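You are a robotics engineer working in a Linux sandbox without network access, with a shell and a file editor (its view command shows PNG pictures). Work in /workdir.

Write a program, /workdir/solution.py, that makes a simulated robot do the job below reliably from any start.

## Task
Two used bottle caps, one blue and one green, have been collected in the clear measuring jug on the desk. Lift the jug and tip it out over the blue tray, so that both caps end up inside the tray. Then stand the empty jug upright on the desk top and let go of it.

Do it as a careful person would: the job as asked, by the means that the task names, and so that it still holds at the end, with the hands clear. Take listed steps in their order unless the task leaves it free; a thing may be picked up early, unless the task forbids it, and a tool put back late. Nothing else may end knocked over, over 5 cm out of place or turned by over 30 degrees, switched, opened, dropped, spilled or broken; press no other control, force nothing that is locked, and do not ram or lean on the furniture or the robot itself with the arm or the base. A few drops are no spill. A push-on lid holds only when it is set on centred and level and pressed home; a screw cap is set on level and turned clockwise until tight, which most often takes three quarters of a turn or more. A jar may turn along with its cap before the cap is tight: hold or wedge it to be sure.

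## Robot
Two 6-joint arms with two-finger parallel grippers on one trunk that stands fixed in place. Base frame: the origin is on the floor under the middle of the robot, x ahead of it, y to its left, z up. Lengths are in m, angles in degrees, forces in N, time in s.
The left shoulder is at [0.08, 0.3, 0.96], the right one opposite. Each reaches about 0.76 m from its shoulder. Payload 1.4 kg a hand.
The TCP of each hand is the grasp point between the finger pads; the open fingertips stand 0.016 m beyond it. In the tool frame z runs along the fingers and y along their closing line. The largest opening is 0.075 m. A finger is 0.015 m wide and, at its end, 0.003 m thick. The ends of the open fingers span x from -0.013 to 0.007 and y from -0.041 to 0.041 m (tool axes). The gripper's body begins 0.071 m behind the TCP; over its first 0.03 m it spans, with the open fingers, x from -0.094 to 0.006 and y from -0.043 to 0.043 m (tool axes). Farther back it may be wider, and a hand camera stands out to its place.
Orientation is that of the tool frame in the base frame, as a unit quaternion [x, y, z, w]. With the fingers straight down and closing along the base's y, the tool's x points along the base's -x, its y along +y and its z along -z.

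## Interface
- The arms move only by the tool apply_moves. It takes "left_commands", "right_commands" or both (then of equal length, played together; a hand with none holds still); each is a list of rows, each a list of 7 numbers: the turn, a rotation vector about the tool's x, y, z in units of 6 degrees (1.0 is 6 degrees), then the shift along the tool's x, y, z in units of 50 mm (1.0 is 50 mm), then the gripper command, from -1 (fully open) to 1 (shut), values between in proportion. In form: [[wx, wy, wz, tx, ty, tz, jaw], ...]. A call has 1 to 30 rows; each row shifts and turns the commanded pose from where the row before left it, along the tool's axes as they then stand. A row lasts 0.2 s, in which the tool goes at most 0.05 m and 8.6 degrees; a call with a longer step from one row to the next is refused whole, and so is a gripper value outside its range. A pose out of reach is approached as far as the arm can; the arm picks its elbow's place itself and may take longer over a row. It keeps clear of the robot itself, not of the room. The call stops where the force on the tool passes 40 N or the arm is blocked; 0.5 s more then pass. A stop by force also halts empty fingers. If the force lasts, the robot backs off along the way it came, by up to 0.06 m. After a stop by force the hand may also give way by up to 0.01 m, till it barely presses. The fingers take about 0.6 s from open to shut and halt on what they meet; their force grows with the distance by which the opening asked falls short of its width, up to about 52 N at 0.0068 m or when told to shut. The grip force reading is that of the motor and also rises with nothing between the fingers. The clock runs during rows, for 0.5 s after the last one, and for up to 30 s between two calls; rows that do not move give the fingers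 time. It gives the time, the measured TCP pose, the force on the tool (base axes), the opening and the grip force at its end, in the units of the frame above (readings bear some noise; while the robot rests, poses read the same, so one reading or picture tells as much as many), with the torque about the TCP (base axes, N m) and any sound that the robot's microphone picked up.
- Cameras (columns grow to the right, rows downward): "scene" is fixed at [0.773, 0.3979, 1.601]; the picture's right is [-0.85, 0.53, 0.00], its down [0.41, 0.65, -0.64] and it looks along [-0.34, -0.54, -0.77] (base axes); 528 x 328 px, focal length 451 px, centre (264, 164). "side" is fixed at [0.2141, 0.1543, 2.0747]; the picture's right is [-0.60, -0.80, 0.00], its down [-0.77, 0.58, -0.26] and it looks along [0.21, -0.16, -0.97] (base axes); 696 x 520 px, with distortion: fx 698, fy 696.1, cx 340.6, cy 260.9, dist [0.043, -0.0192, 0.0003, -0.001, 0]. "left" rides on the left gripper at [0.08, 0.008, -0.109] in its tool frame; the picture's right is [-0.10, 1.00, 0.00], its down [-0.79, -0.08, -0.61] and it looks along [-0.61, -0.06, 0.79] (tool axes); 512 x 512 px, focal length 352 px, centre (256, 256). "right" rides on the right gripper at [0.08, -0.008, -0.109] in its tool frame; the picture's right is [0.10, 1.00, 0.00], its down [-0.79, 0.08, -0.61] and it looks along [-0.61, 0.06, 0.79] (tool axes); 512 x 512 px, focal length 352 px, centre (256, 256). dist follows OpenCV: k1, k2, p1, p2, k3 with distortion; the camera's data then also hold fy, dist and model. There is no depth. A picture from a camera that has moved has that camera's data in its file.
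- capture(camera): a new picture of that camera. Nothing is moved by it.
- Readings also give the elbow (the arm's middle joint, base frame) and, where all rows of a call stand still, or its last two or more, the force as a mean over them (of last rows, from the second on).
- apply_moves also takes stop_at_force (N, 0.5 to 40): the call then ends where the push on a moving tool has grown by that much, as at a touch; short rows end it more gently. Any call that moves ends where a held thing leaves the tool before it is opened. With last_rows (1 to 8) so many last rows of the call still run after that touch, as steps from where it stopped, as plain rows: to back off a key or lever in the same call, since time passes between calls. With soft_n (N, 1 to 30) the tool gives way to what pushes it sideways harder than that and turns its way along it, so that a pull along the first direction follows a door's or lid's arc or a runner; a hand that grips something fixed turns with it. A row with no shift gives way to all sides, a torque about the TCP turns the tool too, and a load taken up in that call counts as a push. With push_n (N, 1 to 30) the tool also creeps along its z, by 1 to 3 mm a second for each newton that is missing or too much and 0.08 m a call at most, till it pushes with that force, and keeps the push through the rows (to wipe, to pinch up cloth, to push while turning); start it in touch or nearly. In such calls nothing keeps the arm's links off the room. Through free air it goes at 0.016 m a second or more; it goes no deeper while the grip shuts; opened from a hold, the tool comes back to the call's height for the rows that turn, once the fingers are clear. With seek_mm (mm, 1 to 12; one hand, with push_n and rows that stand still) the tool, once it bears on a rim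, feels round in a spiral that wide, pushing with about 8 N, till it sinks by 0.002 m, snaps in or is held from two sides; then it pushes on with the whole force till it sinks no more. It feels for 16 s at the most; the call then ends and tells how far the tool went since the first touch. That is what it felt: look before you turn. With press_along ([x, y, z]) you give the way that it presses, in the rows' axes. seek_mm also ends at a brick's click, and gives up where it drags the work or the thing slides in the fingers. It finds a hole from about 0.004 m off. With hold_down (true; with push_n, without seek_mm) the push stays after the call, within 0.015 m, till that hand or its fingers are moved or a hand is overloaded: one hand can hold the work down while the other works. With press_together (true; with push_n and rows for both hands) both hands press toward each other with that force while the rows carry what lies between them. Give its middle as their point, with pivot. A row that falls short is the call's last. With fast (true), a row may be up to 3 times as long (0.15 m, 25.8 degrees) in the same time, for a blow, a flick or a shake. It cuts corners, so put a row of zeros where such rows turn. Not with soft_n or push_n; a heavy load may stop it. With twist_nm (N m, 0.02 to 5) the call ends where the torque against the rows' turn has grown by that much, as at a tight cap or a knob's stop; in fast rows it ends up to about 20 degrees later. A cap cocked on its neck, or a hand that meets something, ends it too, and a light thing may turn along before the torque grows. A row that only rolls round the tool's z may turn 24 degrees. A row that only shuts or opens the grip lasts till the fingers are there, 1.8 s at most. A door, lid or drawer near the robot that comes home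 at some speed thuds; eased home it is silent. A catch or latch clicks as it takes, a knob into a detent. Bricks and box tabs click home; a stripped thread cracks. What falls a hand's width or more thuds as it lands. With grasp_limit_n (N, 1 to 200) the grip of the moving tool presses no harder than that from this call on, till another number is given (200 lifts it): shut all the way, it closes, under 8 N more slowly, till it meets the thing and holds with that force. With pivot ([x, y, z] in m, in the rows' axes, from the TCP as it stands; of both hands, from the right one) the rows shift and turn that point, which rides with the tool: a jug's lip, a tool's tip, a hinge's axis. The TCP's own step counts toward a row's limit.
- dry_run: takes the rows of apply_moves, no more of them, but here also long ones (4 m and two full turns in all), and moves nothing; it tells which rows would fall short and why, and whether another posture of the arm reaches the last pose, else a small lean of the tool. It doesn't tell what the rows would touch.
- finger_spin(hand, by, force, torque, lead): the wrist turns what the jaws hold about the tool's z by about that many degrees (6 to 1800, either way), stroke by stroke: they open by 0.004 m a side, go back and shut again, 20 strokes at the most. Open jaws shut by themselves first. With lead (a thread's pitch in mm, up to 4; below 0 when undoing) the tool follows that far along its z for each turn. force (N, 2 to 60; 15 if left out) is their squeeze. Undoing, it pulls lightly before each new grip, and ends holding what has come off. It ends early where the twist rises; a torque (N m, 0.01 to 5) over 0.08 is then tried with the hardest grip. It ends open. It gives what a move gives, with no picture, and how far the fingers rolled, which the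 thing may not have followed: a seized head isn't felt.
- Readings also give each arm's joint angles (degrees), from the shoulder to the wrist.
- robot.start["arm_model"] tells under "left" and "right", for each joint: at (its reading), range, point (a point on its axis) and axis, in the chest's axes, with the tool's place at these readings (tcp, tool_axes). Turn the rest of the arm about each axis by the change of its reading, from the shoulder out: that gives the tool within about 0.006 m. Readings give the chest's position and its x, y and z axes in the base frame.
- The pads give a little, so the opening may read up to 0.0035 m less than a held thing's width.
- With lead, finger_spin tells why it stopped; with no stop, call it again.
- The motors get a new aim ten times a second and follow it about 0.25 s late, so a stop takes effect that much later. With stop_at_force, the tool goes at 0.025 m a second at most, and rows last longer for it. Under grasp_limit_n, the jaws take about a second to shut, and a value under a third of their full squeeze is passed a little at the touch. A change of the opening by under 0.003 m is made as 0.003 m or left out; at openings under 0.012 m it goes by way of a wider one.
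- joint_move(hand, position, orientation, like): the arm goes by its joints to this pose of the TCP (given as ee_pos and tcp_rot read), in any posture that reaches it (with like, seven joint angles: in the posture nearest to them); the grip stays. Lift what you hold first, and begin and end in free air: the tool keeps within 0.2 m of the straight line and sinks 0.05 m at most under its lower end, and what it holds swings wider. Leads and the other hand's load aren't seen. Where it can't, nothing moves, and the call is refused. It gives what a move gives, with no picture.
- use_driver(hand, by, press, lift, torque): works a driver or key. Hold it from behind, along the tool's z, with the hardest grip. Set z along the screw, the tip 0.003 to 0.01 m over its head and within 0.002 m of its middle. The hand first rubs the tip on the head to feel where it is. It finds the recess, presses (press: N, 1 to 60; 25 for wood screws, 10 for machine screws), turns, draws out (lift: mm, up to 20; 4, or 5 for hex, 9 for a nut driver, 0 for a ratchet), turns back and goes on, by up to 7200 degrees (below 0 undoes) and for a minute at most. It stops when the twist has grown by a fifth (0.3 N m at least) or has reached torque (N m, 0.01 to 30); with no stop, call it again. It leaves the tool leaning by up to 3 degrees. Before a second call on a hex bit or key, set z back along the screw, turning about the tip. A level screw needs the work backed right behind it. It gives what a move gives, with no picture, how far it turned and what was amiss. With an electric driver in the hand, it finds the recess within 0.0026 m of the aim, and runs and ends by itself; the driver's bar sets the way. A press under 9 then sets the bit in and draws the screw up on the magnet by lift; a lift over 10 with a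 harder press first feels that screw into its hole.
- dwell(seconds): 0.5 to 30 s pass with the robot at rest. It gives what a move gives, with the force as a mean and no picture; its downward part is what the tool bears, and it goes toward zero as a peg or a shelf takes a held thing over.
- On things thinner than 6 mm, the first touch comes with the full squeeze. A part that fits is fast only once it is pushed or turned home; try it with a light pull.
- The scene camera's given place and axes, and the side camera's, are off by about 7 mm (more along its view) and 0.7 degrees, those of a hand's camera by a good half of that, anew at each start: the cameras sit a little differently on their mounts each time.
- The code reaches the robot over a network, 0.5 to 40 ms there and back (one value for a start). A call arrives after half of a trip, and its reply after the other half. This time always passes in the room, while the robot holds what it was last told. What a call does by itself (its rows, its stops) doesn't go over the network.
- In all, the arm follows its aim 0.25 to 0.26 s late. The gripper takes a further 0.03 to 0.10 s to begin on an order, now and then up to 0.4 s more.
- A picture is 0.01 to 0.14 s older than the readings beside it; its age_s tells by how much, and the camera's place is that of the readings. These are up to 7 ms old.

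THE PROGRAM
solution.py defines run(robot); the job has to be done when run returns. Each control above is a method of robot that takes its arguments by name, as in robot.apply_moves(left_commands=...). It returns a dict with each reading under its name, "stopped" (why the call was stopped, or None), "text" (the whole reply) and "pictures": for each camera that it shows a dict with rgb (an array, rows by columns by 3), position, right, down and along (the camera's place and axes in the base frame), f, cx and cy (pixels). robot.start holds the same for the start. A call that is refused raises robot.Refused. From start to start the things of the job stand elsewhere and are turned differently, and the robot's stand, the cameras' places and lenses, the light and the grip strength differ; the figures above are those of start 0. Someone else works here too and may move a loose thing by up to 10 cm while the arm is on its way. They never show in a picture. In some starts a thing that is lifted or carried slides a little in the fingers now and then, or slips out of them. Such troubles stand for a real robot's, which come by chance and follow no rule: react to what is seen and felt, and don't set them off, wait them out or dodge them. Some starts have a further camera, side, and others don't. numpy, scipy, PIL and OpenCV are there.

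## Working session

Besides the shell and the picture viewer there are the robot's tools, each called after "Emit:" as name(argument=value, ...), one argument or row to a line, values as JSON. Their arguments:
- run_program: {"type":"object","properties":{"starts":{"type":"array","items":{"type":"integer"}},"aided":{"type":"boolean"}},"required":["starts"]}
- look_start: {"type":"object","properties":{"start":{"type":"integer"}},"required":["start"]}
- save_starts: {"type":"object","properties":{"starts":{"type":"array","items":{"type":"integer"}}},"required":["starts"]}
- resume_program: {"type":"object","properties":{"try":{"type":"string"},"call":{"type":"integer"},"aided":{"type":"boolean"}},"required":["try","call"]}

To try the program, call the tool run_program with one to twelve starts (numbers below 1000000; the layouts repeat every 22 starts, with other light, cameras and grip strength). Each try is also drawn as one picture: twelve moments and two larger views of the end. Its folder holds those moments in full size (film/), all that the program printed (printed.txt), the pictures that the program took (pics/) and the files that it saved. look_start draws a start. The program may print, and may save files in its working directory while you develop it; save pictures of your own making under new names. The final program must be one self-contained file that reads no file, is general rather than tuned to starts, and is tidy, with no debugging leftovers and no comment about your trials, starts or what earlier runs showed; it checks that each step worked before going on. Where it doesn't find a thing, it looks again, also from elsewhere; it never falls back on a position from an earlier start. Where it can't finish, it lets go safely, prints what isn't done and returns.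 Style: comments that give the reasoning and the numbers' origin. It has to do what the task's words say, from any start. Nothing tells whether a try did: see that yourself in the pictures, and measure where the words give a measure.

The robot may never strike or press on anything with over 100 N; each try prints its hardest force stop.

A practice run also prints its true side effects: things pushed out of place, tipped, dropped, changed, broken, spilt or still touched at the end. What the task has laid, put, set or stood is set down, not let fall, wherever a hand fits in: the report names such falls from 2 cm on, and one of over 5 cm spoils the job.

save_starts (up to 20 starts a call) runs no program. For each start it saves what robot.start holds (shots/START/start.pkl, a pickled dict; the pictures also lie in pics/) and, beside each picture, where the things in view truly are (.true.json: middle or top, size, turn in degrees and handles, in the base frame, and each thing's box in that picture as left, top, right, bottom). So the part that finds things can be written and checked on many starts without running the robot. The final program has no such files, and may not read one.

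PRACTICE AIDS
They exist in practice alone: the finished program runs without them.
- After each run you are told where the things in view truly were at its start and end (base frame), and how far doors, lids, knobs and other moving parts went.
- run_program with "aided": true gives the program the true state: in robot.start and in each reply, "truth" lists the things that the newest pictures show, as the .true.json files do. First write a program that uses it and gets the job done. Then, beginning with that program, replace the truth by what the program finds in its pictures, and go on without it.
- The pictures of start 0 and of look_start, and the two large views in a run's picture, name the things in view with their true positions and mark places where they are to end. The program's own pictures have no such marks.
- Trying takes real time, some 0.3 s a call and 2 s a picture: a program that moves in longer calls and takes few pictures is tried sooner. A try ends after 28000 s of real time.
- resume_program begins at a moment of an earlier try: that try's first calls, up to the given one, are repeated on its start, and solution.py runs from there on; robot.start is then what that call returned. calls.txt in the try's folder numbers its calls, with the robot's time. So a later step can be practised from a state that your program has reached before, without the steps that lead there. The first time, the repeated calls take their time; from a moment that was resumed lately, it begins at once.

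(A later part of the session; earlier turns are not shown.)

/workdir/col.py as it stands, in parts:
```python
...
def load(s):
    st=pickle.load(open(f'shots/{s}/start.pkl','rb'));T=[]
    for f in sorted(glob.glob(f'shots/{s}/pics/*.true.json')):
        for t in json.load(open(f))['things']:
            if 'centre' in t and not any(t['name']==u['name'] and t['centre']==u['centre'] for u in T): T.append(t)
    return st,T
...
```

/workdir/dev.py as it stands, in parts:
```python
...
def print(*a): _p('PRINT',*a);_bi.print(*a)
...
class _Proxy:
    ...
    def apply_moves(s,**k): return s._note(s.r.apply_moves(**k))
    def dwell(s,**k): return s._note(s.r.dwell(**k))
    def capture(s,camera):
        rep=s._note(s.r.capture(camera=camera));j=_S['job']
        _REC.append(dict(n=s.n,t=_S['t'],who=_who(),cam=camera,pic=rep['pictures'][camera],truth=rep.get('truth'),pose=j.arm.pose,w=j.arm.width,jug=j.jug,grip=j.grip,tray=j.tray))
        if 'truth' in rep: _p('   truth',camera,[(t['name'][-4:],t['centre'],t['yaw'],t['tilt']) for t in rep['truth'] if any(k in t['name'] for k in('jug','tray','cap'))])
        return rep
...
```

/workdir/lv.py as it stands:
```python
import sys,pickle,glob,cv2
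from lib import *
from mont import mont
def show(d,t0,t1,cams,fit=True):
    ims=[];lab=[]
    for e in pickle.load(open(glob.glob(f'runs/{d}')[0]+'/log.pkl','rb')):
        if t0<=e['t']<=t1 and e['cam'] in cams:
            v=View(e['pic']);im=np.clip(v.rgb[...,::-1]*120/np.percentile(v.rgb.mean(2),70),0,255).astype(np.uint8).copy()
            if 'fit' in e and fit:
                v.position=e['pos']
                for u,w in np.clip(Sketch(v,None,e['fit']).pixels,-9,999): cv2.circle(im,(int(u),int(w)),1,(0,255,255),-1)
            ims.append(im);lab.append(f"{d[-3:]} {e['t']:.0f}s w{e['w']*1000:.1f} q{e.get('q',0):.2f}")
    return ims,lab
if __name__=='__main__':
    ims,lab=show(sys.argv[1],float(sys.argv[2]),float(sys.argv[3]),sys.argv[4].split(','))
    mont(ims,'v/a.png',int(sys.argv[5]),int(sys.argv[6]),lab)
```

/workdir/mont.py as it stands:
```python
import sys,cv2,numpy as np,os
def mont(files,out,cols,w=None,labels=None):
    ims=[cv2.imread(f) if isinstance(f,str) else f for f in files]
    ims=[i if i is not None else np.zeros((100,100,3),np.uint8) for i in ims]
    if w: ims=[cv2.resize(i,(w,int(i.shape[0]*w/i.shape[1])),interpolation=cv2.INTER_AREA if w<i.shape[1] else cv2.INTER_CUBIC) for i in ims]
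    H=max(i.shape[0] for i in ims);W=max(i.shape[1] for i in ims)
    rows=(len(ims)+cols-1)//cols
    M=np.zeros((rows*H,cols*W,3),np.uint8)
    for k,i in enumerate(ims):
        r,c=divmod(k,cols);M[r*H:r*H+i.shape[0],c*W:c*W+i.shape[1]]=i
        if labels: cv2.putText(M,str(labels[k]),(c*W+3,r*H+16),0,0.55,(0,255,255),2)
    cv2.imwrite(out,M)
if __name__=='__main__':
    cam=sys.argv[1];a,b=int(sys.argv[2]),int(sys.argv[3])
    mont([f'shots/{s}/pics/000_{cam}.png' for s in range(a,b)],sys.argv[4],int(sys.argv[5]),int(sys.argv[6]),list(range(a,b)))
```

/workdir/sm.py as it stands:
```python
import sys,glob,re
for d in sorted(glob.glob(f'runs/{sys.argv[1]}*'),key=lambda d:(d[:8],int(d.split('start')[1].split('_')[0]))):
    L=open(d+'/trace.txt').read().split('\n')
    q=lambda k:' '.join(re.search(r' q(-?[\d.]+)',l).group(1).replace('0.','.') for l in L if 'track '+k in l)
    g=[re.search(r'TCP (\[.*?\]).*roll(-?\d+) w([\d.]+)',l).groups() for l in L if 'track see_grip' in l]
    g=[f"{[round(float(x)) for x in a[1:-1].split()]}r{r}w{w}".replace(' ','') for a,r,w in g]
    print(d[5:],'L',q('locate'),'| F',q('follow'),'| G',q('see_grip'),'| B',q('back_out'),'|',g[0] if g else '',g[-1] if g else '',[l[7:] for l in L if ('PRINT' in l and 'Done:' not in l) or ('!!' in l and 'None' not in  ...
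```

Emit:
run_program(
  starts=[56,57,58,59,60,61,62,63,64,65,66,67],
)

```text
start 56: the program ran to its end; ended at 82 s after 49 calls; force stops 0; side effects: none; picture: runs/017_start56/film.png
truly, at the start (base frame, m): measuring jug middle [0.721, -0.014, 0.833], turned -90.0 degrees; plastic tray middle [0.478, 0.034, 0.782], turned 118.0 degrees; used bottle cap middle [0.74, -0.02, 0.77], turned -90.0 degrees; used bottle cap middle [0.7, 0.02, 0.771], turned -90.0 degrees; grey desk top [0.78, 0.45, 0.76], turned -90.0 degrees; plaster flake middle [0.659, 0.038, 0.761], turned -90.0 degrees; desk bin pedal middle [0.749, 0.52, 0.789], turned to -0.0 degrees (shut 0.0, open 10.0); plaster flake middle [0.732, 0.053, 0.761], turned 64.0 degrees; plaster flake middle [0.698, -0.012, 0.76], turned -13.0 degrees
truly, at the end (base frame, m): measuring jug middle [0.769, -0.095, 0.832], turned -89.0 degrees; plastic tray middle [0.478, 0.034, 0.782], turned 118.0 degrees; used bottle cap middle [0.53, 0.103, 0.769], turned -106.0 degrees; used bottle cap middle [0.429, 0.012, 0.769], turned 13.0 degrees; grey desk top [0.78, 0.45, 0.76], turned -90.0 degrees; kitchen scale tare button middle [0.604, -0.725, 0.929], slid to -0.0 (shut 0.0, open 0.002)
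truly, parts that move: desk bin pedal turns from 0 (shut) to 10 (open) degrees: -0 at the start, -0 to -0 on the way, -0 at the end; hand soap bottle pump slides from 0 (shut) to 13 (open) mm: -0 at the start, -0 to -0 on the way, -0 at the end; kitchen scale tare button slides from 0 (shut) to 2 (open) mm: -0 at the start, -0 to -0 on the way, -0 at the end
Done: both caps are in the tray and the empty jug stands on the desk.

start 57: the program ran to its end; ended at 81 s after 47 calls; force stops 0; side effects: none; picture: runs/017_start57/film.png
truly, at the start (base frame, m): measuring jug middle [0.671, -0.014, 0.833], turned -90.0 degrees; plastic tray middle [0.453, 0.001, 0.782], turned -84.0 degrees; used bottle cap middle [0.69, -0.02, 0.77], turned -90.0 degrees; used bottle cap middle [0.65, 0.02, 0.771], turned -90.0 degrees; grey desk top [0.73, 0.45, 0.76], turned -90.0 degrees; plaster flake middle [0.609, 0.038, 0.761], turned -90.0 degrees; desk bin pedal middle [0.699, 0.52, 0.789], turned to -0.0 degrees (shut 0.0, open 10.0); pedal bin middle [0.765, 0.52, 0.916], turned -90.0 degrees; kitchen scale middle [0.64, -0.67, 0.919], turned -90.0 degrees
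truly, at the end (base frame, m): measuring jug middle [0.685, -0.088, 0.832], turned -89.0 degrees; plastic tray middle [0.453, 0.001, 0.782], turned -84.0 degrees; used bottle cap middle [0.521, 0.066, 0.769], turned 174.0 degrees; used bottle cap middle [0.362, 0.101, 0.778], turned -169.0 degrees; grey desk top [0.73, 0.45, 0.76], turned -90.0 degrees; kitchen scale tare button middle [0.554, -0.725, 0.929], slid to -0.0 (shut 0.0, open 0.002); kitchen scale middle [0.64, -0.67, 0.919], turned -90.0 degrees
truly, parts that move: desk bin pedal turns from 0 (shut) to 10 (open) degrees: -0 at the start, -0 to -0 on the way, -0 at the end; hand soap bottle pump slides from 0 (shut) to 13 (open) mm: -0 at the start, -0 to -0 on the way, -0 at the end; green spray bottle trigger turns from 0 (shut) to 20 (open) degrees: -0 at the start, -0 to -0 on the way, -0 at the end; kitchen scale tare button slides from 0 (shut) to 2 (open) mm: -0 at the start, -0 to -0 on the way, -0 at the end
Done: both caps are in the tray and the empty jug stands on the desk.

start 58: the program ran to its end; ended at 87 s after 50 calls; force stops 0; side effects: none; picture: runs/017_start58/film.png
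truly, at the start (base frame, m): measuring jug middle [0.671, -0.014, 0.833], turned -90.0 degrees; plastic tray middle [0.385, 0.052, 0.782], turned 172.0 degrees; used bottle cap middle [0.69, -0.02, 0.77], turned -90.0 degrees; used bottle cap middle [0.65, 0.02, 0.771], turned -90.0 degrees; plaster flake middle [0.609, 0.038, 0.761], turned -90.0 degrees; desk bin pedal middle [0.699, 0.52, 0.789], turned to -0.0 degrees (shut 0.0, open 10.0); pedal bin middle [0.765, 0.52, 0.916], turned -90.0 degrees; kitchen scale middle [0.64, -0.67, 0.919], turned -90.0 degrees
truly, at the end (base frame, m): measuring jug middle [0.692, -0.084, 0.832], turned -74.0 degrees; plastic tray middle [0.385, 0.052, 0.782], turned 172.0 degrees; used bottle cap middle [0.324, 0.122, 0.769], turned 135.0 degrees; used bottle cap middle [0.326, 0.032, 0.769], turned -151.0 degrees; kitchen scale tare button middle [0.554, -0.725, 0.929], slid to -0.0 (shut 0.0, open 0.002); kitchen scale middle [0.64, -0.67, 0.919], turned -90.0 degrees
truly, parts that move: desk bin pedal turns from 0 (shut) to 10 (open) degrees: -0 at the start, -0 to -0 on the way, -0 at the end; hand soap bottle pump slides from 0 (shut) to 13 (open) mm: -0 at the start, -0 to -0 on the way, -0 at the end; green spray bottle trigger turns from 0 (shut) to 20 (open) degrees: -0 at the start, -0 to -0 on the way, -0 at the end; kitchen scale tare button slides from 0 (shut) to 2 (open) mm: -0 at the start, -0 to -0 on the way, -0 at the end
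Done: both caps are in the tray and the empty jug stands on the desk.

start 59: the program ran to its end; ended at 84 s after 49 calls; force stops 0; side effects: none; picture: runs/017_start59/film.png
truly, at the start (base frame, m): measuring jug middle [0.721, -0.064, 0.833], turned -90.0 degrees; plastic tray middle [0.504, -0.103, 0.782], turned 91.0 degrees; used bottle cap middle [0.74, -0.07, 0.77], turned -90.0 degrees; used bottle cap middle [0.7, -0.03, 0.771], turned -90.0 degrees; grey desk top [0.78, 0.4, 0.76], turned -90.0 degrees; desk bin pedal middle [0.749, 0.47, 0.789], turned to -0.0 degrees (shut 0.0, open 10.0); plaster flake middle [0.698, -0.062, 0.76], turned -13.0 degrees; plaster flake middle [0.659, -0.012, 0.761], turned -90.0 degrees
truly, at the end (base frame, m): measuring jug middle [0.751, -0.135, 0.832], turned -78.0 degrees; plastic tray middle [0.504, -0.103, 0.782], turned 91.0 degrees; used bottle cap middle [0.482, -0.004, 0.769], turned 3.0 degrees; used bottle cap middle [0.437, -0.042, 0.769], turned 88.0 degrees; grey desk top [0.78, 0.4, 0.76], turned -90.0 degrees
truly, parts that move: desk bin pedal turns from 0 (shut) to 10 (open) degrees: -0 at the start, -0 to -0 on the way, -0 at the end; hand soap bottle pump slides from 0 (shut) to 13 (open) mm: -0 at the start, -0 to -0 on the way, -0 at the end
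Done: both caps are in the tray and the empty jug stands on the desk.

start 60: the program ran to its end; ended at 87 s after 52 calls; force stops 0; side effects: none; picture: runs/017_start60/film.png
truly, at the start (base frame, m): measuring jug middle [0.721, -0.064, 0.833], turned -90.0 degrees; plastic tray middle [0.459, 0.081, 0.782], turned -33.0 degrees; used bottle cap middle [0.74, -0.07, 0.77], turned -90.0 degrees; used bottle cap middle [0.7, -0.03, 0.771], turned -90.0 degrees; grey desk top [0.78, 0.4, 0.76], turned -90.0 degrees; desk bin pedal middle [0.749, 0.47, 0.789], turned to -0.0 degrees (shut 0.0, open 10.0); plaster flake middle [0.659, -0.012, 0.761], turned -90.0 degrees
truly, at the end (base frame, m): measuring jug middle [0.729, -0.146, 0.832], turned -77.0 degrees; plastic tray middle [0.459, 0.081, 0.782], turned -33.0 degrees; used bottle cap middle [0.449, 0.084, 0.769], turned 107.0 degrees; used bottle cap middle [0.34, 0.067, 0.769], turned 112.0 degrees; grey desk top [0.78, 0.4, 0.76], turned -90.0 degrees
truly, parts that move: desk bin pedal turns from 0 (shut) to 10 (open) degrees: -0 at the start, -0 to -0 on the way, -0 at the end; hand soap bottle pump slides from 0 (shut) to 13 (open) mm: -0 at the start, -0 to -0 on the way, -0 at the end; green spray bottle trigger turns from 0 (shut) to 20 (open) degrees: -0 at the start, -0 to -0 on the way, -0 at the end
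Done: both caps are in the tray and the empty jug stands on the desk.

start 61: the program ran to its end; ended at 83 s after 49 calls; force stops 0; side effects: none; picture: runs/017_start61/film.png
truly, at the start (base frame, m): measuring jug middle [0.721, -0.064, 0.833], turned -90.0 degrees; plastic tray middle [0.466, 0.048, 0.782], turned 96.0 degrees; used bottle cap middle [0.74, -0.07, 0.77], turned -90.0 degrees; used bottle cap middle [0.7, -0.03, 0.771], turned -90.0 degrees; grey desk top [0.78, 0.4, 0.76], turned -90.0 degrees; plaster flake middle [0.698, -0.062, 0.76], turned -13.0 degrees; desk bin pedal middle [0.749, 0.47, 0.789], turned to -0.0 degrees (shut 0.0, open 10.0); plaster flake middle [0.659, -0.012, 0.761], turned -90.0 degrees
truly, at the end (base frame, m): measuring jug middle [0.745, -0.126, 0.832], turned -89.0 degrees; plastic tray middle [0.466, 0.048, 0.782], turned 96.0 degrees; used bottle cap middle [0.505, 0.073, 0.769], turned -49.0 degrees; used bottle cap middle [0.383, 0.108, 0.769], turned 45.0 degrees; grey desk top [0.78, 0.4, 0.76], turned -90.0 degrees
truly, parts that move: desk bin pedal turns from 0 (shut) to 10 (open) degrees: -0 at the start, -0 to -0 on the way, -0 at the end; hand soap bottle pump slides from 0 (shut) to 13 (open) mm: -0 at the start, -0 to -0 on the way, -0 at the end
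Done: both caps are in the tray and the empty jug stands on the desk.

start 62: the program ran to its end; ended at 88 s after 52 calls; force stops 0; side effects: none; picture: runs/017_start62/film.png
truly, at the start (base frame, m): measuring jug middle [0.721, -0.014, 0.833], turned -90.0 degrees; plastic tray middle [0.46, -0.048, 0.782], turned -96.0 degrees; used bottle cap middle [0.74, -0.02, 0.77], turned -90.0 degrees; used bottle cap middle [0.7, 0.02, 0.771], turned -90.0 degrees; grey desk top [0.78, 0.45, 0.76], turned -90.0 degrees; plaster flake middle [0.659, 0.038, 0.761], turned -90.0 degrees; desk bin pedal middle [0.749, 0.52, 0.789], turned to -0.0 degrees (shut 0.0, open 10.0); plaster flake middle [0.698, -0.012, 0.76], turned -13.0 degrees
truly, at the end (base frame, m): measuring jug middle [0.768, -0.075, 0.832], turned -88.0 degrees; plastic tray middle [0.46, -0.048, 0.782], turned -96.0 degrees; used bottle cap middle [0.499, 0.006, 0.769], turned 37.0 degrees; used bottle cap middle [0.404, 0.005, 0.769], turned 164.0 degrees; grey desk top [0.78, 0.45, 0.76], turned -90.0 degrees; kitchen scale tare button middle [0.604, -0.725, 0.929], slid to -0.0 (shut 0.0, open 0.002)
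truly, parts that move: desk bin pedal turns from 0 (shut) to 10 (open) degrees: -0 at the start, -0 to -0 on the way, -0 at the end; hand soap bottle pump slides from 0 (shut) to 13 (open) mm: -0 at the start, -0 to -0 on the way, -0 at the end; kitchen scale tare button slides from 0 (shut) to 2 (open) mm: -0 at the start, -0 to -0 on the way, -0 at the end
Done: both caps are in the tray and the empty jug stands on the desk.

start 63: the program ran to its end; ended at 88 s after 52 calls; force stops 0; side effects: none; picture: runs/017_start63/film.png
truly, at the start (base frame, m): measuring jug middle [0.771, -0.014, 0.833], turned -90.0 degrees; plastic tray middle [0.515, -0.069, 0.782], turned 79.0 degrees; used bottle cap middle [0.79, -0.02, 0.77], turned -90.0 degrees; used bottle cap middle [0.75, 0.02, 0.771], turned -90.0 degrees; grey desk top [0.83, 0.45, 0.76], turned -90.0 degrees; plaster flake middle [0.709, 0.038, 0.761], turned -90.0 degrees
truly, at the end (base frame, m): measuring jug middle [0.8, -0.059, 0.832], turned -83.0 degrees; plastic tray middle [0.515, -0.069, 0.782], turned 79.0 degrees; used bottle cap middle [0.48, 0.039, 0.769], turned 138.0 degrees; used bottle cap middle [0.458, -0.005, 0.769], turned 151.0 degrees; grey desk top [0.83, 0.45, 0.76], turned -90.0 degrees
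truly, parts that move: hand soap bottle pump slides from 0 (shut) to 13 (open) mm: -0 at the start, -0 to -0 on the way, -0 at the end
Done: both caps are in the tray and the empty jug stands on the desk.

start 64: the program ran to its end; ended at 104 s after 62 calls; force stops 0; side effects: none; picture: runs/017_start64/film.png
truly, at the start (base frame, m): measuring jug middle [0.721, -0.014, 0.833], turned -90.0 degrees; plastic tray middle [0.508, 0.102, 0.782], turned -78.0 degrees; used bottle cap middle [0.74, -0.02, 0.77], turned -90.0 degrees; used bottle cap middle [0.7, 0.02, 0.771], turned -90.0 degrees; grey desk top [0.78, 0.45, 0.76], turned -90.0 degrees; plaster flake middle [0.659, 0.038, 0.761], turned -90.0 degrees; desk bin pedal middle [0.749, 0.52, 0.789], turned to -0.0 degrees (shut 0.0, open 10.0); plaster flake middle [0.698, -0.012, 0.76], turned -13.0 degrees
truly, at the end (base frame, m): measuring jug middle [0.732, -0.095, 0.832], turned -88.0 degrees; plastic tray middle [0.508, 0.102, 0.782], turned -78.0 degrees; used bottle cap middle [0.528, 0.148, 0.769], turned 139.0 degrees; used bottle cap middle [0.457, 0.103, 0.769], turned -177.0 degrees; grey desk top [0.78, 0.45, 0.76], turned -90.0 degrees; kitchen scale tare button middle [0.604, -0.725, 0.929], slid to -0.0 (shut 0.0, open 0.002)
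truly, parts that move: desk bin pedal turns from 0 (shut) to 10 (open) degrees: -0 at the start, -0 to -0 on the way, -0 at the end; hand soap bottle pump slides from 0 (shut) to 13 (open) mm: -0 at the start, -0 to -0 on the way, -0 at the end; green spray bottle trigger turns from 0 (shut) to 20 (open) degrees: -0 at the start, -0 to -0 on the way, -0 at the end; kitchen scale tare button slides from 0 (shut) to 2 (open) mm: -0 at the start, -0 to -0 on the way, -0 at the end
Done: both caps are in the tray and the empty jug stands on the desk.

start 65: the program ran to its end; ended at 89 s after 51 calls; force stops 0; side effects: none; picture: runs/017_start65/film.png
truly, at the start (base frame, m): measuring jug middle [0.671, -0.014, 0.833], turned -90.0 degrees; plastic tray middle [0.406, -0.121, 0.782], turned 147.0 degrees; used bottle cap middle [0.69, -0.02, 0.77], turned -90.0 degrees; used bottle cap middle [0.65, 0.02, 0.771], turned -90.0 degrees; plaster flake middle [0.609, 0.038, 0.761], turned -90.0 degrees; plaster flake middle [0.648, -0.012, 0.76], turned -13.0 degrees; pedal bin middle [0.765, 0.52, 0.916], turned -90.0 degrees; kitchen scale middle [0.64, -0.67, 0.919], turned -90.0 degrees
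truly, at the end (base frame, m): measuring jug middle [0.705, -0.076, 0.832], turned -90.0 degrees; plastic tray middle [0.406, -0.121, 0.782], turned 147.0 degrees; used bottle cap middle [0.415, -0.05, 0.769], turned 108.0 degrees; used bottle cap middle [0.289, -0.122, 0.769], turned 28.0 degrees; kitchen scale tare button middle [0.554, -0.725, 0.929], slid to -0.0 (shut 0.0, open 0.002); kitchen scale middle [0.64, -0.67, 0.919], turned -90.0 degrees
truly, parts that move: hand soap bottle pump slides from 0 (shut) to 13 (open) mm: -0 at the start, -0 to -0 on the way, -0 at the end; kitchen scale tare button slides from 0 (shut) to 2 (open) mm: -0 at the start, -0 to -0 on the way, -0 at the end
Done: both caps are in the tray and the empty jug stands on the desk.

start 66: the program ran to its end; ended at 84 s after 48 calls; force stops 0; side effects: none; picture: runs/017_start66/film.png
truly, at the start (base frame, m): measuring jug middle [0.721, -0.014, 0.833], turned -90.0 degrees; plastic tray middle [0.452, -0.026, 0.782], turned -7.0 degrees; used bottle cap middle [0.74, -0.02, 0.77], turned -90.0 degrees; used bottle cap middle [0.7, 0.02, 0.771], turned -90.0 degrees; grey desk top [0.78, 0.45, 0.76], turned -90.0 degrees; plaster flake middle [0.659, 0.038, 0.761], turned -90.0 degrees; desk bin pedal middle [0.749, 0.52, 0.789], turned to -0.0 degrees (shut 0.0, open 10.0); plaster flake middle [0.732, 0.053, 0.761], turned 64.0 degrees; plaster flake middle [0.698, -0.012, 0.76], turned -13.0 degrees
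truly, at the end (base frame, m): measuring jug middle [0.75, -0.081, 0.832], turned -87.0 degrees; plastic tray middle [0.452, -0.026, 0.782], turned -7.0 degrees; used bottle cap middle [0.448, -0.034, 0.769], turned 144.0 degrees; used bottle cap middle [0.501, 0.01, 0.769], turned 13.0 degrees; grey desk top [0.78, 0.45, 0.76], turned -90.0 degrees; kitchen scale tare button middle [0.604, -0.725, 0.929], slid to -0.0 (shut 0.0, open 0.002)
truly, parts that move: desk bin pedal turns from 0 (shut) to 10 (open) degrees: -0 at the start, -0 to -0 on the way, -0 at the end; hand soap bottle pump slides from 0 (shut) to 13 (open) mm: -0 at the start, -0 to -0 on the way, -0 at the end; kitchen scale tare button slides from 0 (shut) to 2 (open) mm: -0 at the start, -0 to -0 on the way, -0 at the end
Done: both caps are in the tray and the empty jug stands on the desk.

start 67: the program ran to its end; ended at 97 s after 54 calls; force stops 0; side effects: none; picture: runs/017_start67/film.png
truly, at the start (base frame, m): measuring jug middle [0.721, -0.014, 0.833], turned -90.0 degrees; plastic tray middle [0.445, 0.015, 0.782], turned -173.0 degrees; used bottle cap middle [0.74, -0.02, 0.77], turned -90.0 degrees; used bottle cap middle [0.7, 0.02, 0.771], turned -90.0 degrees; grey desk top [0.78, 0.45, 0.76], turned -90.0 degrees; plaster flake middle [0.659, 0.038, 0.761], turned -90.0 degrees; desk bin pedal middle [0.749, 0.52, 0.789], turned to -0.0 degrees (shut 0.0, open 10.0); plaster flake middle [0.698, -0.012, 0.76], turned -13.0 degrees
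truly, at the end (base frame, m): measuring jug middle [0.764, -0.128, 0.832], turned -68.0 degrees; plastic tray middle [0.445, 0.015, 0.782], turned -173.0 degrees; used bottle cap middle [0.336, 0.012, 0.779], turned -22.0 degrees; used bottle cap middle [0.365, 0.062, 0.769], turned 61.0 degrees; grey desk top [0.78, 0.45, 0.76], turned -90.0 degrees; kitchen scale tare button middle [0.604, -0.725, 0.929], slid to -0.0 (shut 0.0, open 0.002)
truly, parts that move: desk bin pedal turns from 0 (shut) to 10 (open) degrees: -0 at the start, -0 to -0 on the way, -0 at the end; hand soap bottle pump slides from 0 (shut) to 13 (open) mm: -0 at the start, -0 to -0 on the way, -0 at the end; kitchen scale tare button slides from 0 (shut) to 2 (open) mm: -0 at the start, -0 to -0 on the way, -0 at the end
Setback: the hold on the handle is not firm (opening 9.2 mm).
Setback: the arm was stopped: stopped in row 4 (right hand): the held thing left the tool; the commanded pose is now the measured one.
Done: both caps are in the tray and the empty jug stands on the desk.
```

```bash
cd /workdir && python3 sm.py 017; grep -E "move|PRINT|!!|see_grip" runs/017_start67/trace.txt | cut -c1-220 | tail -32
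```

```text
017_start56 L .62 .63 .62 .63 .62 .14 | F .64 .51 .71 .68 .64 .66 | G .37 .35 .35 | B .63 | [78,-1,136]r98w11.2 [80,-1,135]r99w11.0 
017_start57 L .68 .68 .68 .67 .66 .20 | F .62 .47 .68 .77 .58 | G .48 .46 .52 | B .53 | [72,-3,135]r98w12.0 [72,-3,135]r98w11.8 
017_start58 L .54 .28 .54 .52 .21 .20 | F .51 .55 .62 .63 .63 .46 | G .48 .46 .30 | B .44 | [74,-2,135]r99w12.3 [71,-2,144]r97w10.6 
017_start59 L .61 .59 .13 .59 .11 .58 | F .60 .55 .66 .74 .71 .64 | G .49 .49 .39 | B .46 | [73,-3,135]r100w12.2 [81,2,135]r98w10.6 
017_start60 L .48 .15 .16 .62 .45 .10 | F .57 .62 .75 .74 .67 .66 | G .59 .58 .40 | B .24 | [75,-4,134]r99w11.9 [77,-1,142]r96w9.9 
017_start61 L .61 .61 .19 .62 .62 .19 | F .57 .54 .71 .62 .70 .56 | G .39 .41 .39 | B .49 | [76,-4,135]r101w12.1 [75,-4,134]r100w12.1 
017_start62 L .73 .21 .73 .69 .69 .24 | F .72 .60 .79 .76 .83 .80 .72 | G .44 .41 .40 | B .67 | [73,-3,134]r98w11.9 [73,-2,134]r97w11.6 
017_start63 L .69 .68 .68 .65 .65 .30 | F .68 .56 .73 .67 .74 .75 .70 | G .39 .33 .35 | B .49 | [74,-3,135]r99w12.1 [70,-9,144]r99w9.9 
017_start64 L .64 .64 .20 .62 .61 .62 | F .62 .66 .77 .79 .78 .74 | G .48 .36 .42 .34 | B .61 | [73,-3,135]r99w12.2 [74,-9,134]r98w11.8 
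017_start65 L .65 .63 .17 .56 .56 .20 | F .64 .54 .59 .74 .69 .62 | G .40 .42 .41 | B .47 | [73,-2,135]r99w12.0 [72,-2,135]r99w12.0 
017_start66 L .67 .67 .67 .59 .59 .27 | F .67 .61 .71 .75 .59 | G .59 .70 .47 | B .36 | [74,-2,135]r100w12.4 [81,-6,133]r114w13.3 
017_start67 L .65 .64 .19 .65 .65 .65 | F .66 .44 .67 .75 .73 .63 | G .50 .54 .50 .52 | B  | [73,-3,135]r100w12.2 [87,-2,134]r95w9.2 ['PRINT Setback: the hold on the handle is not firm (opening 9.2 mm).', '   !! [] stopped in row 4 (right hand): the held thing left the tool; the commanded pose is now the measured one', 'PRINT Setback: the arm was stopped: stopped in row 4 (right hand): the held thing left the tool; the commanded pose is now the measured one.']
  18.3 #8 move take<empty_jug<work r [657.3 -70.1 896. ] err [-1.6 -0.1 -4.1] [ 0.8 -0.1 -0. ] sag [-0.  -0.1 -0.2 -0.2 -0.1  0. ] m19 w40.9 F0.0
  21.7 #10 move take<empty_jug<work r [693.6 -75.5 885.4] err [-0.3 -0.6  1.3] [-0.3  0.2  0.4] sag [ 0.1 -0.  -0.4  0.  -0.3 -0.2] m22 w40.9 F0.0
  24.1 #12 move take<empty_jug<work r [692.5 -70.3 884.7] err [ 0.8  1.4 -2.2] [ 0.2 -0.2 -0.2] sag [-0.  -0.5 -0.1 -0.2 -0.2 -0.2] m21 w40.9 F0.1
  27.2 #14 move take<empty_jug<work r [710.4 -70.3 885.8] err [ 2.1 -1.1  3.4] [-0.5  0.   0.1] sag [ 0.1 -0.5  0.2 -0.1 -0.2  0. ] m21 w40.9 F0.0
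  29.9 #16 move take<empty_jug<work r [728.5 -73.3 885.1] err [0.5 0.6 3.1] [-0.3 -0.2 -0. ] sag [-0.  -0.3  0.3 -0.1  0.1  0.2] m20 w40.9 F0.1
  33.1    track see_grip<check_hold<take q0.50 [721.2  -9.  746.6] h-87 l5.0 d [ 0.1 -0.1  2.1] [ 1.8 -2.5  3.5] TCP [ 73.3  -3.3 134.6] yaw81 pit-1 roll100 w12.2 
  35.6 #20 move carry<take<empty_jug r [727.2 -70.  919.7] err [ -2.8  -0.5 -25.8] [ 3.2 -0.1 -2. ] sag [-0.  -1.4 -0.  -1.8 -0.2  0.3] m21 w12.2 F51.6
  35.6    track see_grip<check_hold<take q0.54 [711.1  -9.2 753.8] h-89 l8.0 d [ 0.  -0.   0.1] [-0.1  0.3 -0.1] TCP [ 73.6  -3.2 134.7] yaw81 pit-1 roll100 w12.2 
  38.2 #22 move carry<take<empty_jug r [727.3 -70.3 967.9] err [-1.4 -1.4 -5.2] [ 0.7 -0.6 -0.7] sag [-0.1 -1.3 -0.6 -2.   0.1  0.5] m21 w11.6 F52.5
  40.4 #23 move carry<pour<empty_jug r [ 521.6 -142.9  977.7] err [1.2 0.1 9.2] [-1.2  0.4 -0.6] sag [ 0.  -0.9 -0.1 -2.2 -0.1  1. ] m9 w10.9 F51.9
  42.9 #26 move carry<tip_to<pour r [ 506.5 -110.8 1015.9] err [-1.9  0.6  3.1] [-0.4 -0.3  0.7] sag [-0.1 -0.7 -0.3 -1.9  0.   0.3] m14 w10.9 F52.0
  44.7 #27 move carry<tip_to<pour r [469.5 -31.4 977.7] err [-0.4 -0.7 -3.2] [0.1 0.7 0.6] sag [ 0.1 -0.6 -0.5 -2.5 -0.3 -0.5] m4 w10.2 F52.0
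  48.8 #28 move carry<tip_to<pour r [427.9  57.8 958.6] err [-0.1  0.7  3. ] [ 0.5 -0.3  0.9] sag [ 0.1 -0.5 -0.4 -2.2 -0.1 -1.1] m7 w10.2 F52.1
  54.7 #30 move carry<tip_to<pour r [ 521.6 -142.9  967.7] err [-0.6  2.8 -4.5] [ 0.4  0.1 -2.3] sag [-0.2 -0.7 -0.4 -2.3  0.   1.2] m7 w10.2 F52.4
  57.3 #31 move carry<hover<empty_jug r [ 751.4 -128.2  967.9] err [-0.3  1.5 -2.5] [ 0.6 -0.   0.2] sag [-0.3 -0.7 -0.4 -2.6  0.1  0.8] m20 w9.9 F52.0
  57.3    track see_grip<check_hold<empty_jug q0.50 [729.9 -36.4 835.3] h-81 l3.8 d [1.9 6.4 8.4] [-8.3 10.   0.1] TCP [ 84.3   3.3 135.6] yaw73 pit-0 roll93 w9.9 
  61.5 #35 move carry<pour<empty_jug r [ 558.  -133.2  978.6] err [-0.4  0.   3.5] [-0.8 -0.2 -0.6] sag [-0.4 -0.6 -0.4 -2.2  0.5  1. ] m17 w9.9 F51.8
  64.1 #38 move carry<tip_to<pour r [ 538.6  -99.7 1022.8] err [ 0.2 -1.2  3.2] [-0.5 -0.4  0.7] sag [-0.2 -0.5 -0.4 -2.   0.2  0.2] m23 w9.9 F52.0
  65.8 #39 move carry<tip_to<pour r [492.  -18.8 986.6] err [-1.9  1.6 -4.5] [-0.2  0.7  0.6] sag [-0.2 -0.7 -0.5 -2.1  0.1 -0.5] m13 w9.6 F52.3
  70.2 #40 move carry<tip_to<pour r [439.9  71.3 965.3] err [ 1.3 -0.  -0.9] [0.5 0.  0.5] sag [-0.2 -0.9 -0.4 -1.8  0.3 -0.9] m12 w9.2 F51.8
  70.2 PRINT Setback: the hold on the handle is not firm (opening 9.2 mm).
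  74.3 #41 move carry<tip_to<let_go r [ 558.  -133.2  968.6] err [ 0.8  0.1 -0.6] [-0.   0.3 -2.2] sag [-0.1 -0.9 -0.1 -2.1  0.1  1.3] m15 w9.2 F52.2
  76.6 #42 move carry<hover<let_go r [ 758.1 -138.7  969.1] err [-0.9 -2.2 -4.9] [ 0.7 -0.3 -0.3] sag [-0.1 -0.8 -0.6 -2.3  0.2  1.1] m17 w9.2 F51.9
  76.6    track see_grip<set_down<let_go q0.52 [762.8 -72.5 820.1] h-90 l7.8 d [ 5.3 -4.  -0.5] [5.  2.6 0.4] TCP [ 86.8  -1.6 133.9] yaw73 pit6 roll95 w9.2 
  80.2    !! [] stopped in row 4 (right hand): the held thing left the tool; the commanded pose is now the measured one
  80.2 #44 move carry<set_down<let_go r [ 753.2 -141.4  904.8] err [ 3.4  0.9 19. ] [-2.2  0.2  2.5] sag [0. 0. 0. 0. 0. 0.] m18 w0.0 F29.7
  80.2 PRINT Setback: the arm was stopped: stopped in row 4 (right hand): the held thing left the tool; the commanded pose is now the measured one.
  83.0 #46 move let_go<work<run r [ 700.1 -123.7  981.4] err [ 0.1 -0.2  3.3] [-0.2  0.4  0.1] sag [ 0.1 -0.2  0.2 -0.1 -0.4  0.2] m20 w41.3 F0.1
  86.5 #49 move travel<look_at<survey r [ 617.3 -106.6  981. ] err [-0.3 -0.3  0.2] [-0.1 -0.3 -0. ] sag [ 0.  -0.   0.1 -0.  -0.   0.2] m22 w74.9 F0.2
  95.2 #51 move travel<park<missing_caps r [ 289.4 -460.7 1040.1] err [-2.4 -1.9  3.9] [ 0.1 -0.9  0.5] sag [ 0.6  0.4  0.1 -0.  -0.2  0.3] m35 w74.9 F0.1
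  96.8 #54 move travel<park<run r [ 289.4 -460.7 1040.1] err [ 0.1  1.5 -4.5] [-0.3  1.1 -0.1] sag [ 0.5  0.1 -0.  -0.1 -0.4  0.3] m35 w74.9 F0.0
  96.8 PRINT Done: both caps are in the tray and the empty jug stands on the desk.
```

View /workdir/runs/017_start67/film.png

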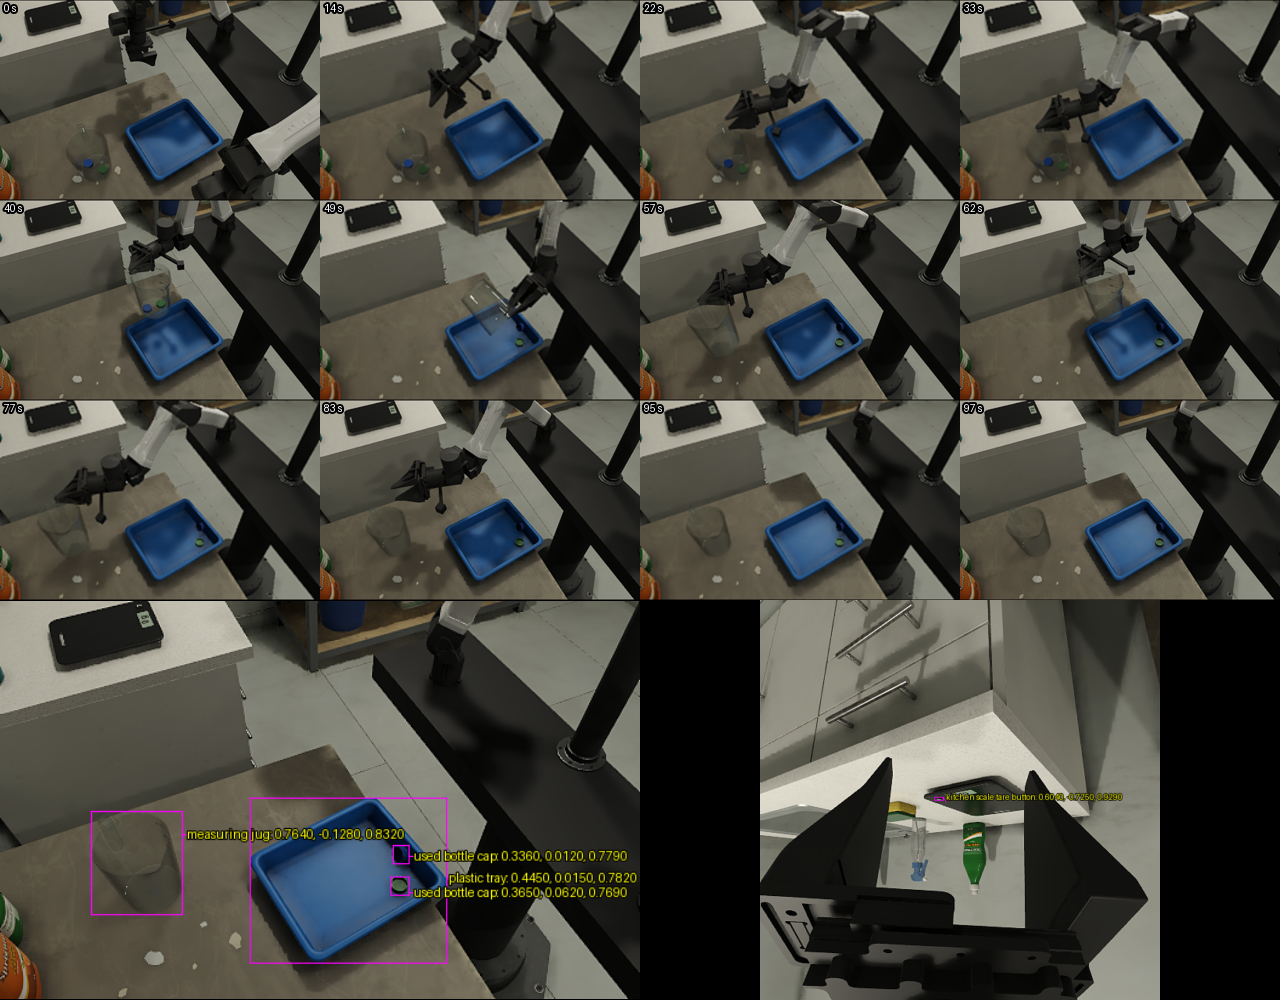

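```bash
cd /workdir && for d in runs/014_start* runs/017_start*; do echo -n "${d: -2} "; grep -E "move carry" $d/trace.txt | sed -E 's/.*move carry<([a-z_]+).* w([0-9.]+)( F([0-9.]+))?.*/\1:\2/' | sed 's/tip_to/t/;s/set_down/s/;s/take/L/;s/pour/P/;s/hover/H/' | tr '\n' ' '; grep -oE "F[0-9.]+$" $d/trace.txt | sort -t F -k2 -n | tail -1;  grep plan_pour $d/trace.txt | head -2 | tail -1 | cut -c10-; done; grep holds_a_cap runs/017_start6[47]/trace.txt
```

```text
44 L:12.2 L:12.0 P:12.0 t:12.0 t:12.0 t:12.0 t:12.0 H:12.0 s:12.0 s:12.0 s:12.0  plan_pour (295, 0)
45 L:11.8 L:11.8 P:11.8 t:11.8 t:11.8 t:11.8 t:11.8 H:11.8 s:11.8 s:11.8 s:11.8  plan_pour (300, 0)
46 L:12.2 L:19.2 s:11.9 s:11.9 s:11.9 s:11.9 L:11.1 L:12.7 P:11.6 t:11.6 t:11.3 t:11.3 t:0.0  plan_pour (295, 0)
47 L:12.0 L:11.0 P:11.0 t:11.0 t:11.0 t:11.0 t:10.1 H:9.9 s:9.9 s:9.9 s:9.9  plan_pour (300, 0)
48 L:12.0 L:12.0 P:12.0 t:12.0 t:12.0 t:12.0 t:12.0 H:12.0 s:12.0 s:12.0 s:12.0  plan_pour (315, 0)
49 L:10.9 L:10.9 P:10.9 t:10.9 t:10.9 t:10.9 t:10.9 H:10.7 s:10.7 s:10.7 s:10.7 s:10.7  plan_pour (295, 0)
50 L:12.2 L:12.2 P:12.2 t:11.9 t:12.2 t:11.9 t:11.5 H:11.5 s:11.5 s:11.5 s:11.5  plan_pour (305, 0)
51 L:12.0 L:12.0 P:12.0 t:12.0 t:11.8 t:11.8 t:11.8 H:11.8 s:11.8 s:11.8 s:11.8  plan_pour (310, 0)
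52 L:12.6 L:12.6 P:12.6 t:12.6 t:12.6 t:12.6 t:12.2 H:12.2 s:12.2 s:12.2 s:12.2  plan_pour (275, -20)
53 L:11.5 L:11.5 P:11.5 t:11.5 t:11.3 t:11.3 t:11.3 H:11.3 s:11.3 s:11.3 s:11.3  plan_pour (335, -10)
54 L:12.2 L:12.2 P:12.2 t:12.2 t:12.2 t:11.5 t:11.4 H:10.9 s:10.9 s:10.9 s:10.9  plan_pour (315, 0)
55 L:12.4 L:12.4 P:12.4 t:12.4 t:12.4 t:12.3 t:12.3 H:12.3 s:12.3 s:12.3 s:12.3  plan_pour (305, 0)
56 L:11.2 L:11.2 P:11.2 t:11.2 t:11.2 t:11.2 t:11.0 H:11.0 s:11.0 s:11.0 s:11.0 F58.4
 plan_pour (315, 0)
57 L:12.0 L:12.0 P:12.0 t:12.0 t:12.0 t:11.8 t:11.8 H:11.8 s:11.8 s:11.8 s:11.8 F57.6
 plan_pour (295, 0)
58 L:12.3 L:12.3 P:12.3 t:12.3 t:11.8 t:11.5 t:10.6 H:10.6 s:10.6 s:10.6 s:10.6 s:10.4 F51.5
 plan_pour (305, 0)
59 L:12.2 L:11.8 P:11.8 t:11.3 t:11.3 t:11.3 t:10.6 H:10.6 s:10.6 s:10.6 s:10.6 F58.4
 plan_pour (305, -10)
60 L:11.9 L:11.9 P:11.9 t:11.0 t:11.0 t:11.0 t:9.9 H:9.9 s:9.9 s:9.9 s:9.9 s:9.9 F50.5
 plan_pour (310, 0)
61 L:12.1 L:12.1 P:12.1 t:12.1 t:12.1 t:12.1 t:12.1 H:12.1 s:12.1 s:12.1 s:12.1 F57.7
 plan_pour (300, 0)
62 L:11.6 L:11.6 P:11.6 t:11.6 t:11.6 t:11.6 t:11.6 H:11.6 s:11.6 s:11.6 s:11.6 s:11.6 F57.4
 plan_pour (290, 0)
63 L:12.1 L:12.1 P:11.4 t:11.4 t:11.4 t:11.0 t:10.8 H:9.9 s:9.9 s:9.9 s:9.9 s:9.9 F56.2
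 plan_pour (285, 0)
64 L:12.2 L:12.2 P:12.2 t:12.2 t:12.2 t:11.8 t:11.8 H:11.8 P:11.8 t:11.8 t:11.8 t:11.8 t:11.8 H:11.8 s:11.8 s:11.8 s:11.8 s:11.8 F60.8
 plan_pour (325, 0)
65 L:12.0 L:12.0 P:12.0 t:12.0 t:12.0 t:12.0 t:12.0 H:12.0 s:12.0 s:12.0 s:12.0 F59.7
 plan_pour (320, -10)
66 L:12.4 L:14.8 P:14.1 t:14.0 t:14.0 t:14.0 t:13.3 H:13.3 s:13.2 s:13.2 s:13.2 s:13.2 F52.4
 plan_pour (285, 0)
67 L:12.2 L:11.6 P:10.9 t:10.9 t:10.2 t:10.2 t:10.2 H:9.9 P:9.9 t:9.9 t:9.6 t:9.2 t:9.2 H:9.2 s:0.0 F52.5
 plan_pour (295, 0)
runs/017_start64/trace.txt:   7.2    holds_a_cap True
runs/017_start64/trace.txt:  57.3    holds_a_cap False
runs/017_start64/trace.txt:  57.3    holds_a_cap True
runs/017_start64/trace.txt:  77.9    holds_a_cap False
runs/017_start64/trace.txt:  77.9    holds_a_cap False
runs/017_start64/trace.txt:  94.0    holds_a_cap False
runs/017_start67/trace.txt:   7.5    holds_a_cap True
runs/017_start67/trace.txt:  57.3    holds_a_cap False
runs/017_start67/trace.txt:  57.3    holds_a_cap True
runs/017_start67/trace.txt:  86.5    holds_a_cap False
```

```bash
cd /workdir && cat > ih2.py <<'E'
from lv import *
ims=[];lab=[]
for s in sys.argv[2:]:
    d=f'{sys.argv[1]}_start{s}'
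    R=[e for e in pickle.load(open(f'runs/{d}/log.pkl','rb')) if 'see_grip' in e['who']]
    for e in (R[1],R[2]):
        a,b=show(d,e['t']-.01,e['t']+.01,['right','left']);ims+=a[-1:];lab+=b[-1:]
mont(ims,'v/a.png',4,400,lab)
E
python3 ih2.py 017 58 59 60 63 66 67
```

```text
(no output)
```

View /workdir/v/a.png

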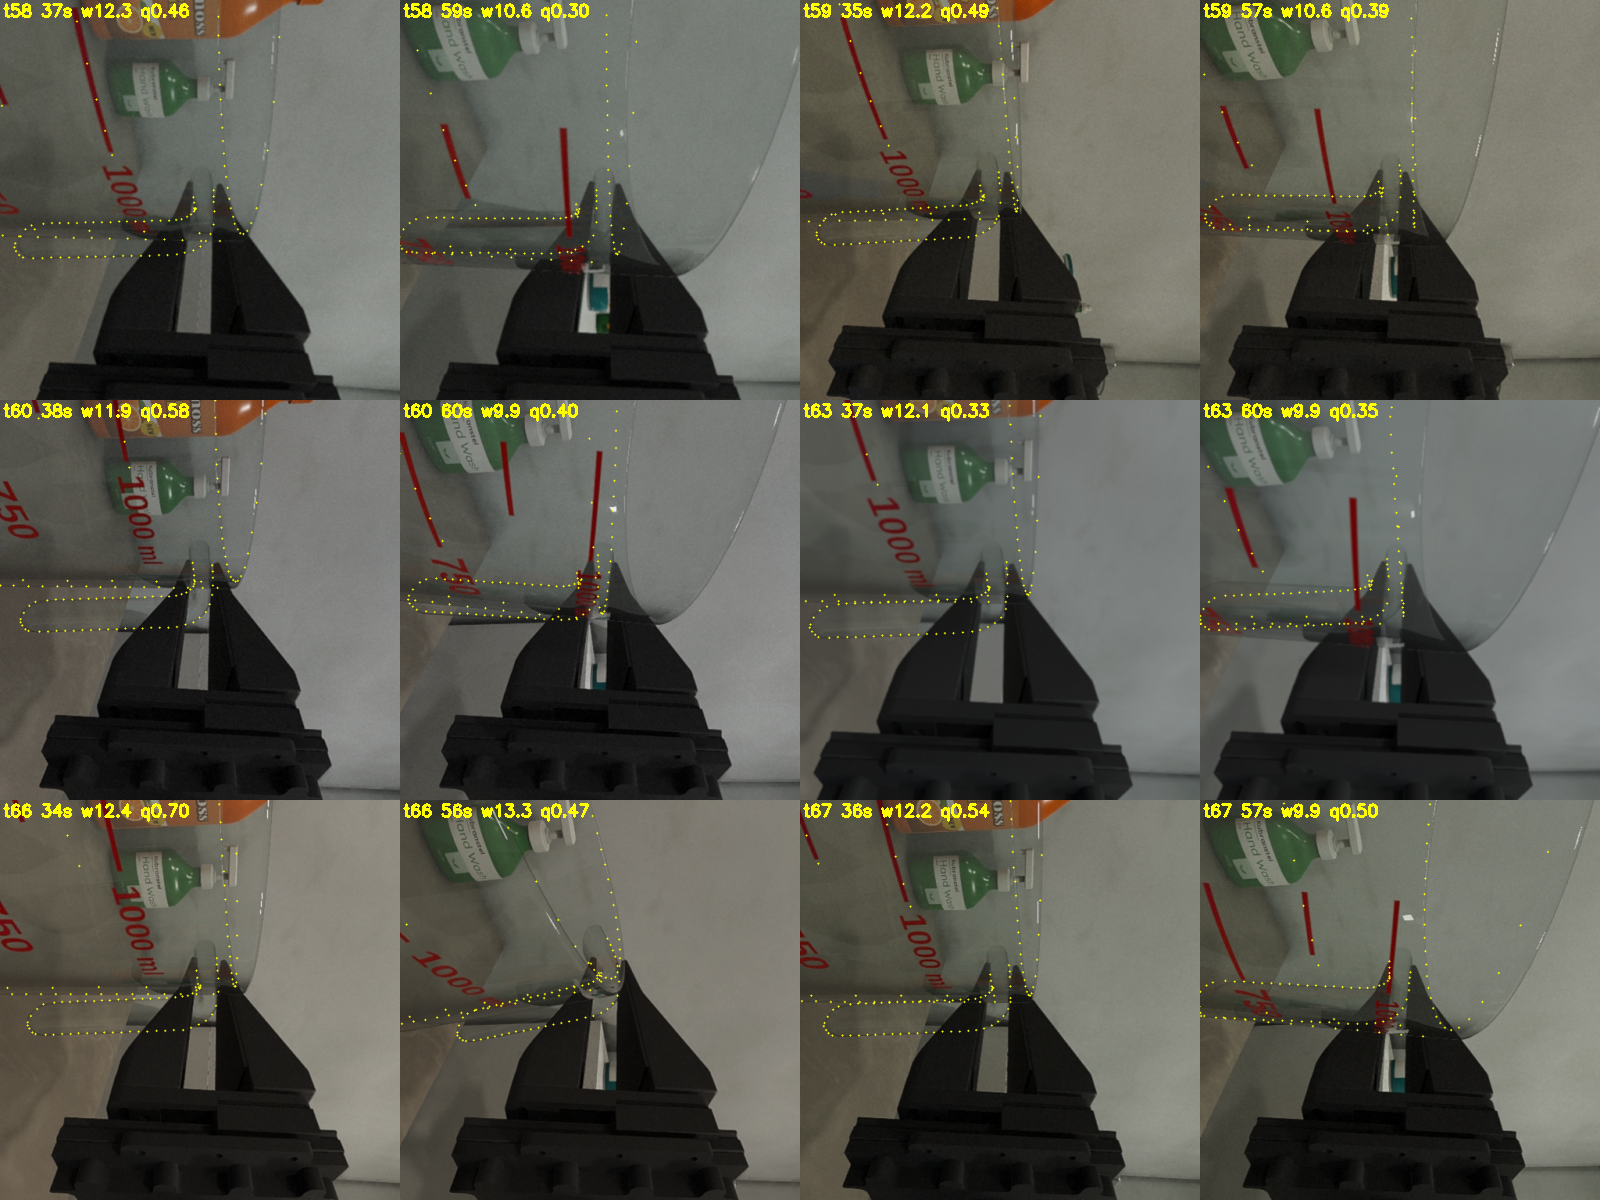

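```bash
cd /workdir; sed -n 15,32p runs/017_start67/calls.txt | cut -c1-150; cat > solution.py <<'E'
import numpy as np,pickle
from scipy.spatial.transform import Rotation
def run(robot):
    r=robot.dwell(seconds=.5);R=Rotation.from_quat(r['right_tcp_rot']).as_matrix()
    print(list(robot.capture(camera='right').keys()))
    out=[];pics=[]
    def go(v,n=1):
        r=robot.apply_moves(right_commands=[[0,0,0]+list(R.T@np.array(v)/.05)+[1]]*n)
        out.append(f"{r['t']:.1f}:{r['right_grip_width']*1000:.1f}/{r['right_gripper_force']:.0f}")
        pics.append((r['t'],r['right_grip_width'],robot.capture(camera='right')['pictures']['right']))
    for k in range(8): go([0,0,.012])
    for k in range(10): go([0,0,0])
    for k in range(30): go([-.01 if k//5%2==0 else .01,0,0])
    print(' '.join(out));pickle.dump(pics,open('pics.pkl','wb'))
E
```

```text
15 27.2 s capture
16 29.9 s apply_moves
17 29.9 s capture
18 33.1 s apply_moves
19 33.2 s capture
20 35.6 s apply_moves
21 35.6 s capture
22 38.2 s apply_moves
23 40.4 s apply_moves
24 40.4 s capture
25 40.5 s capture
26 42.9 s apply_moves
27 44.7 s apply_moves
28 48.8 s apply_moves
29 50.4 s apply_moves
30 54.7 s apply_moves
31 57.3 s apply_moves
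32 57.3 s capture
```

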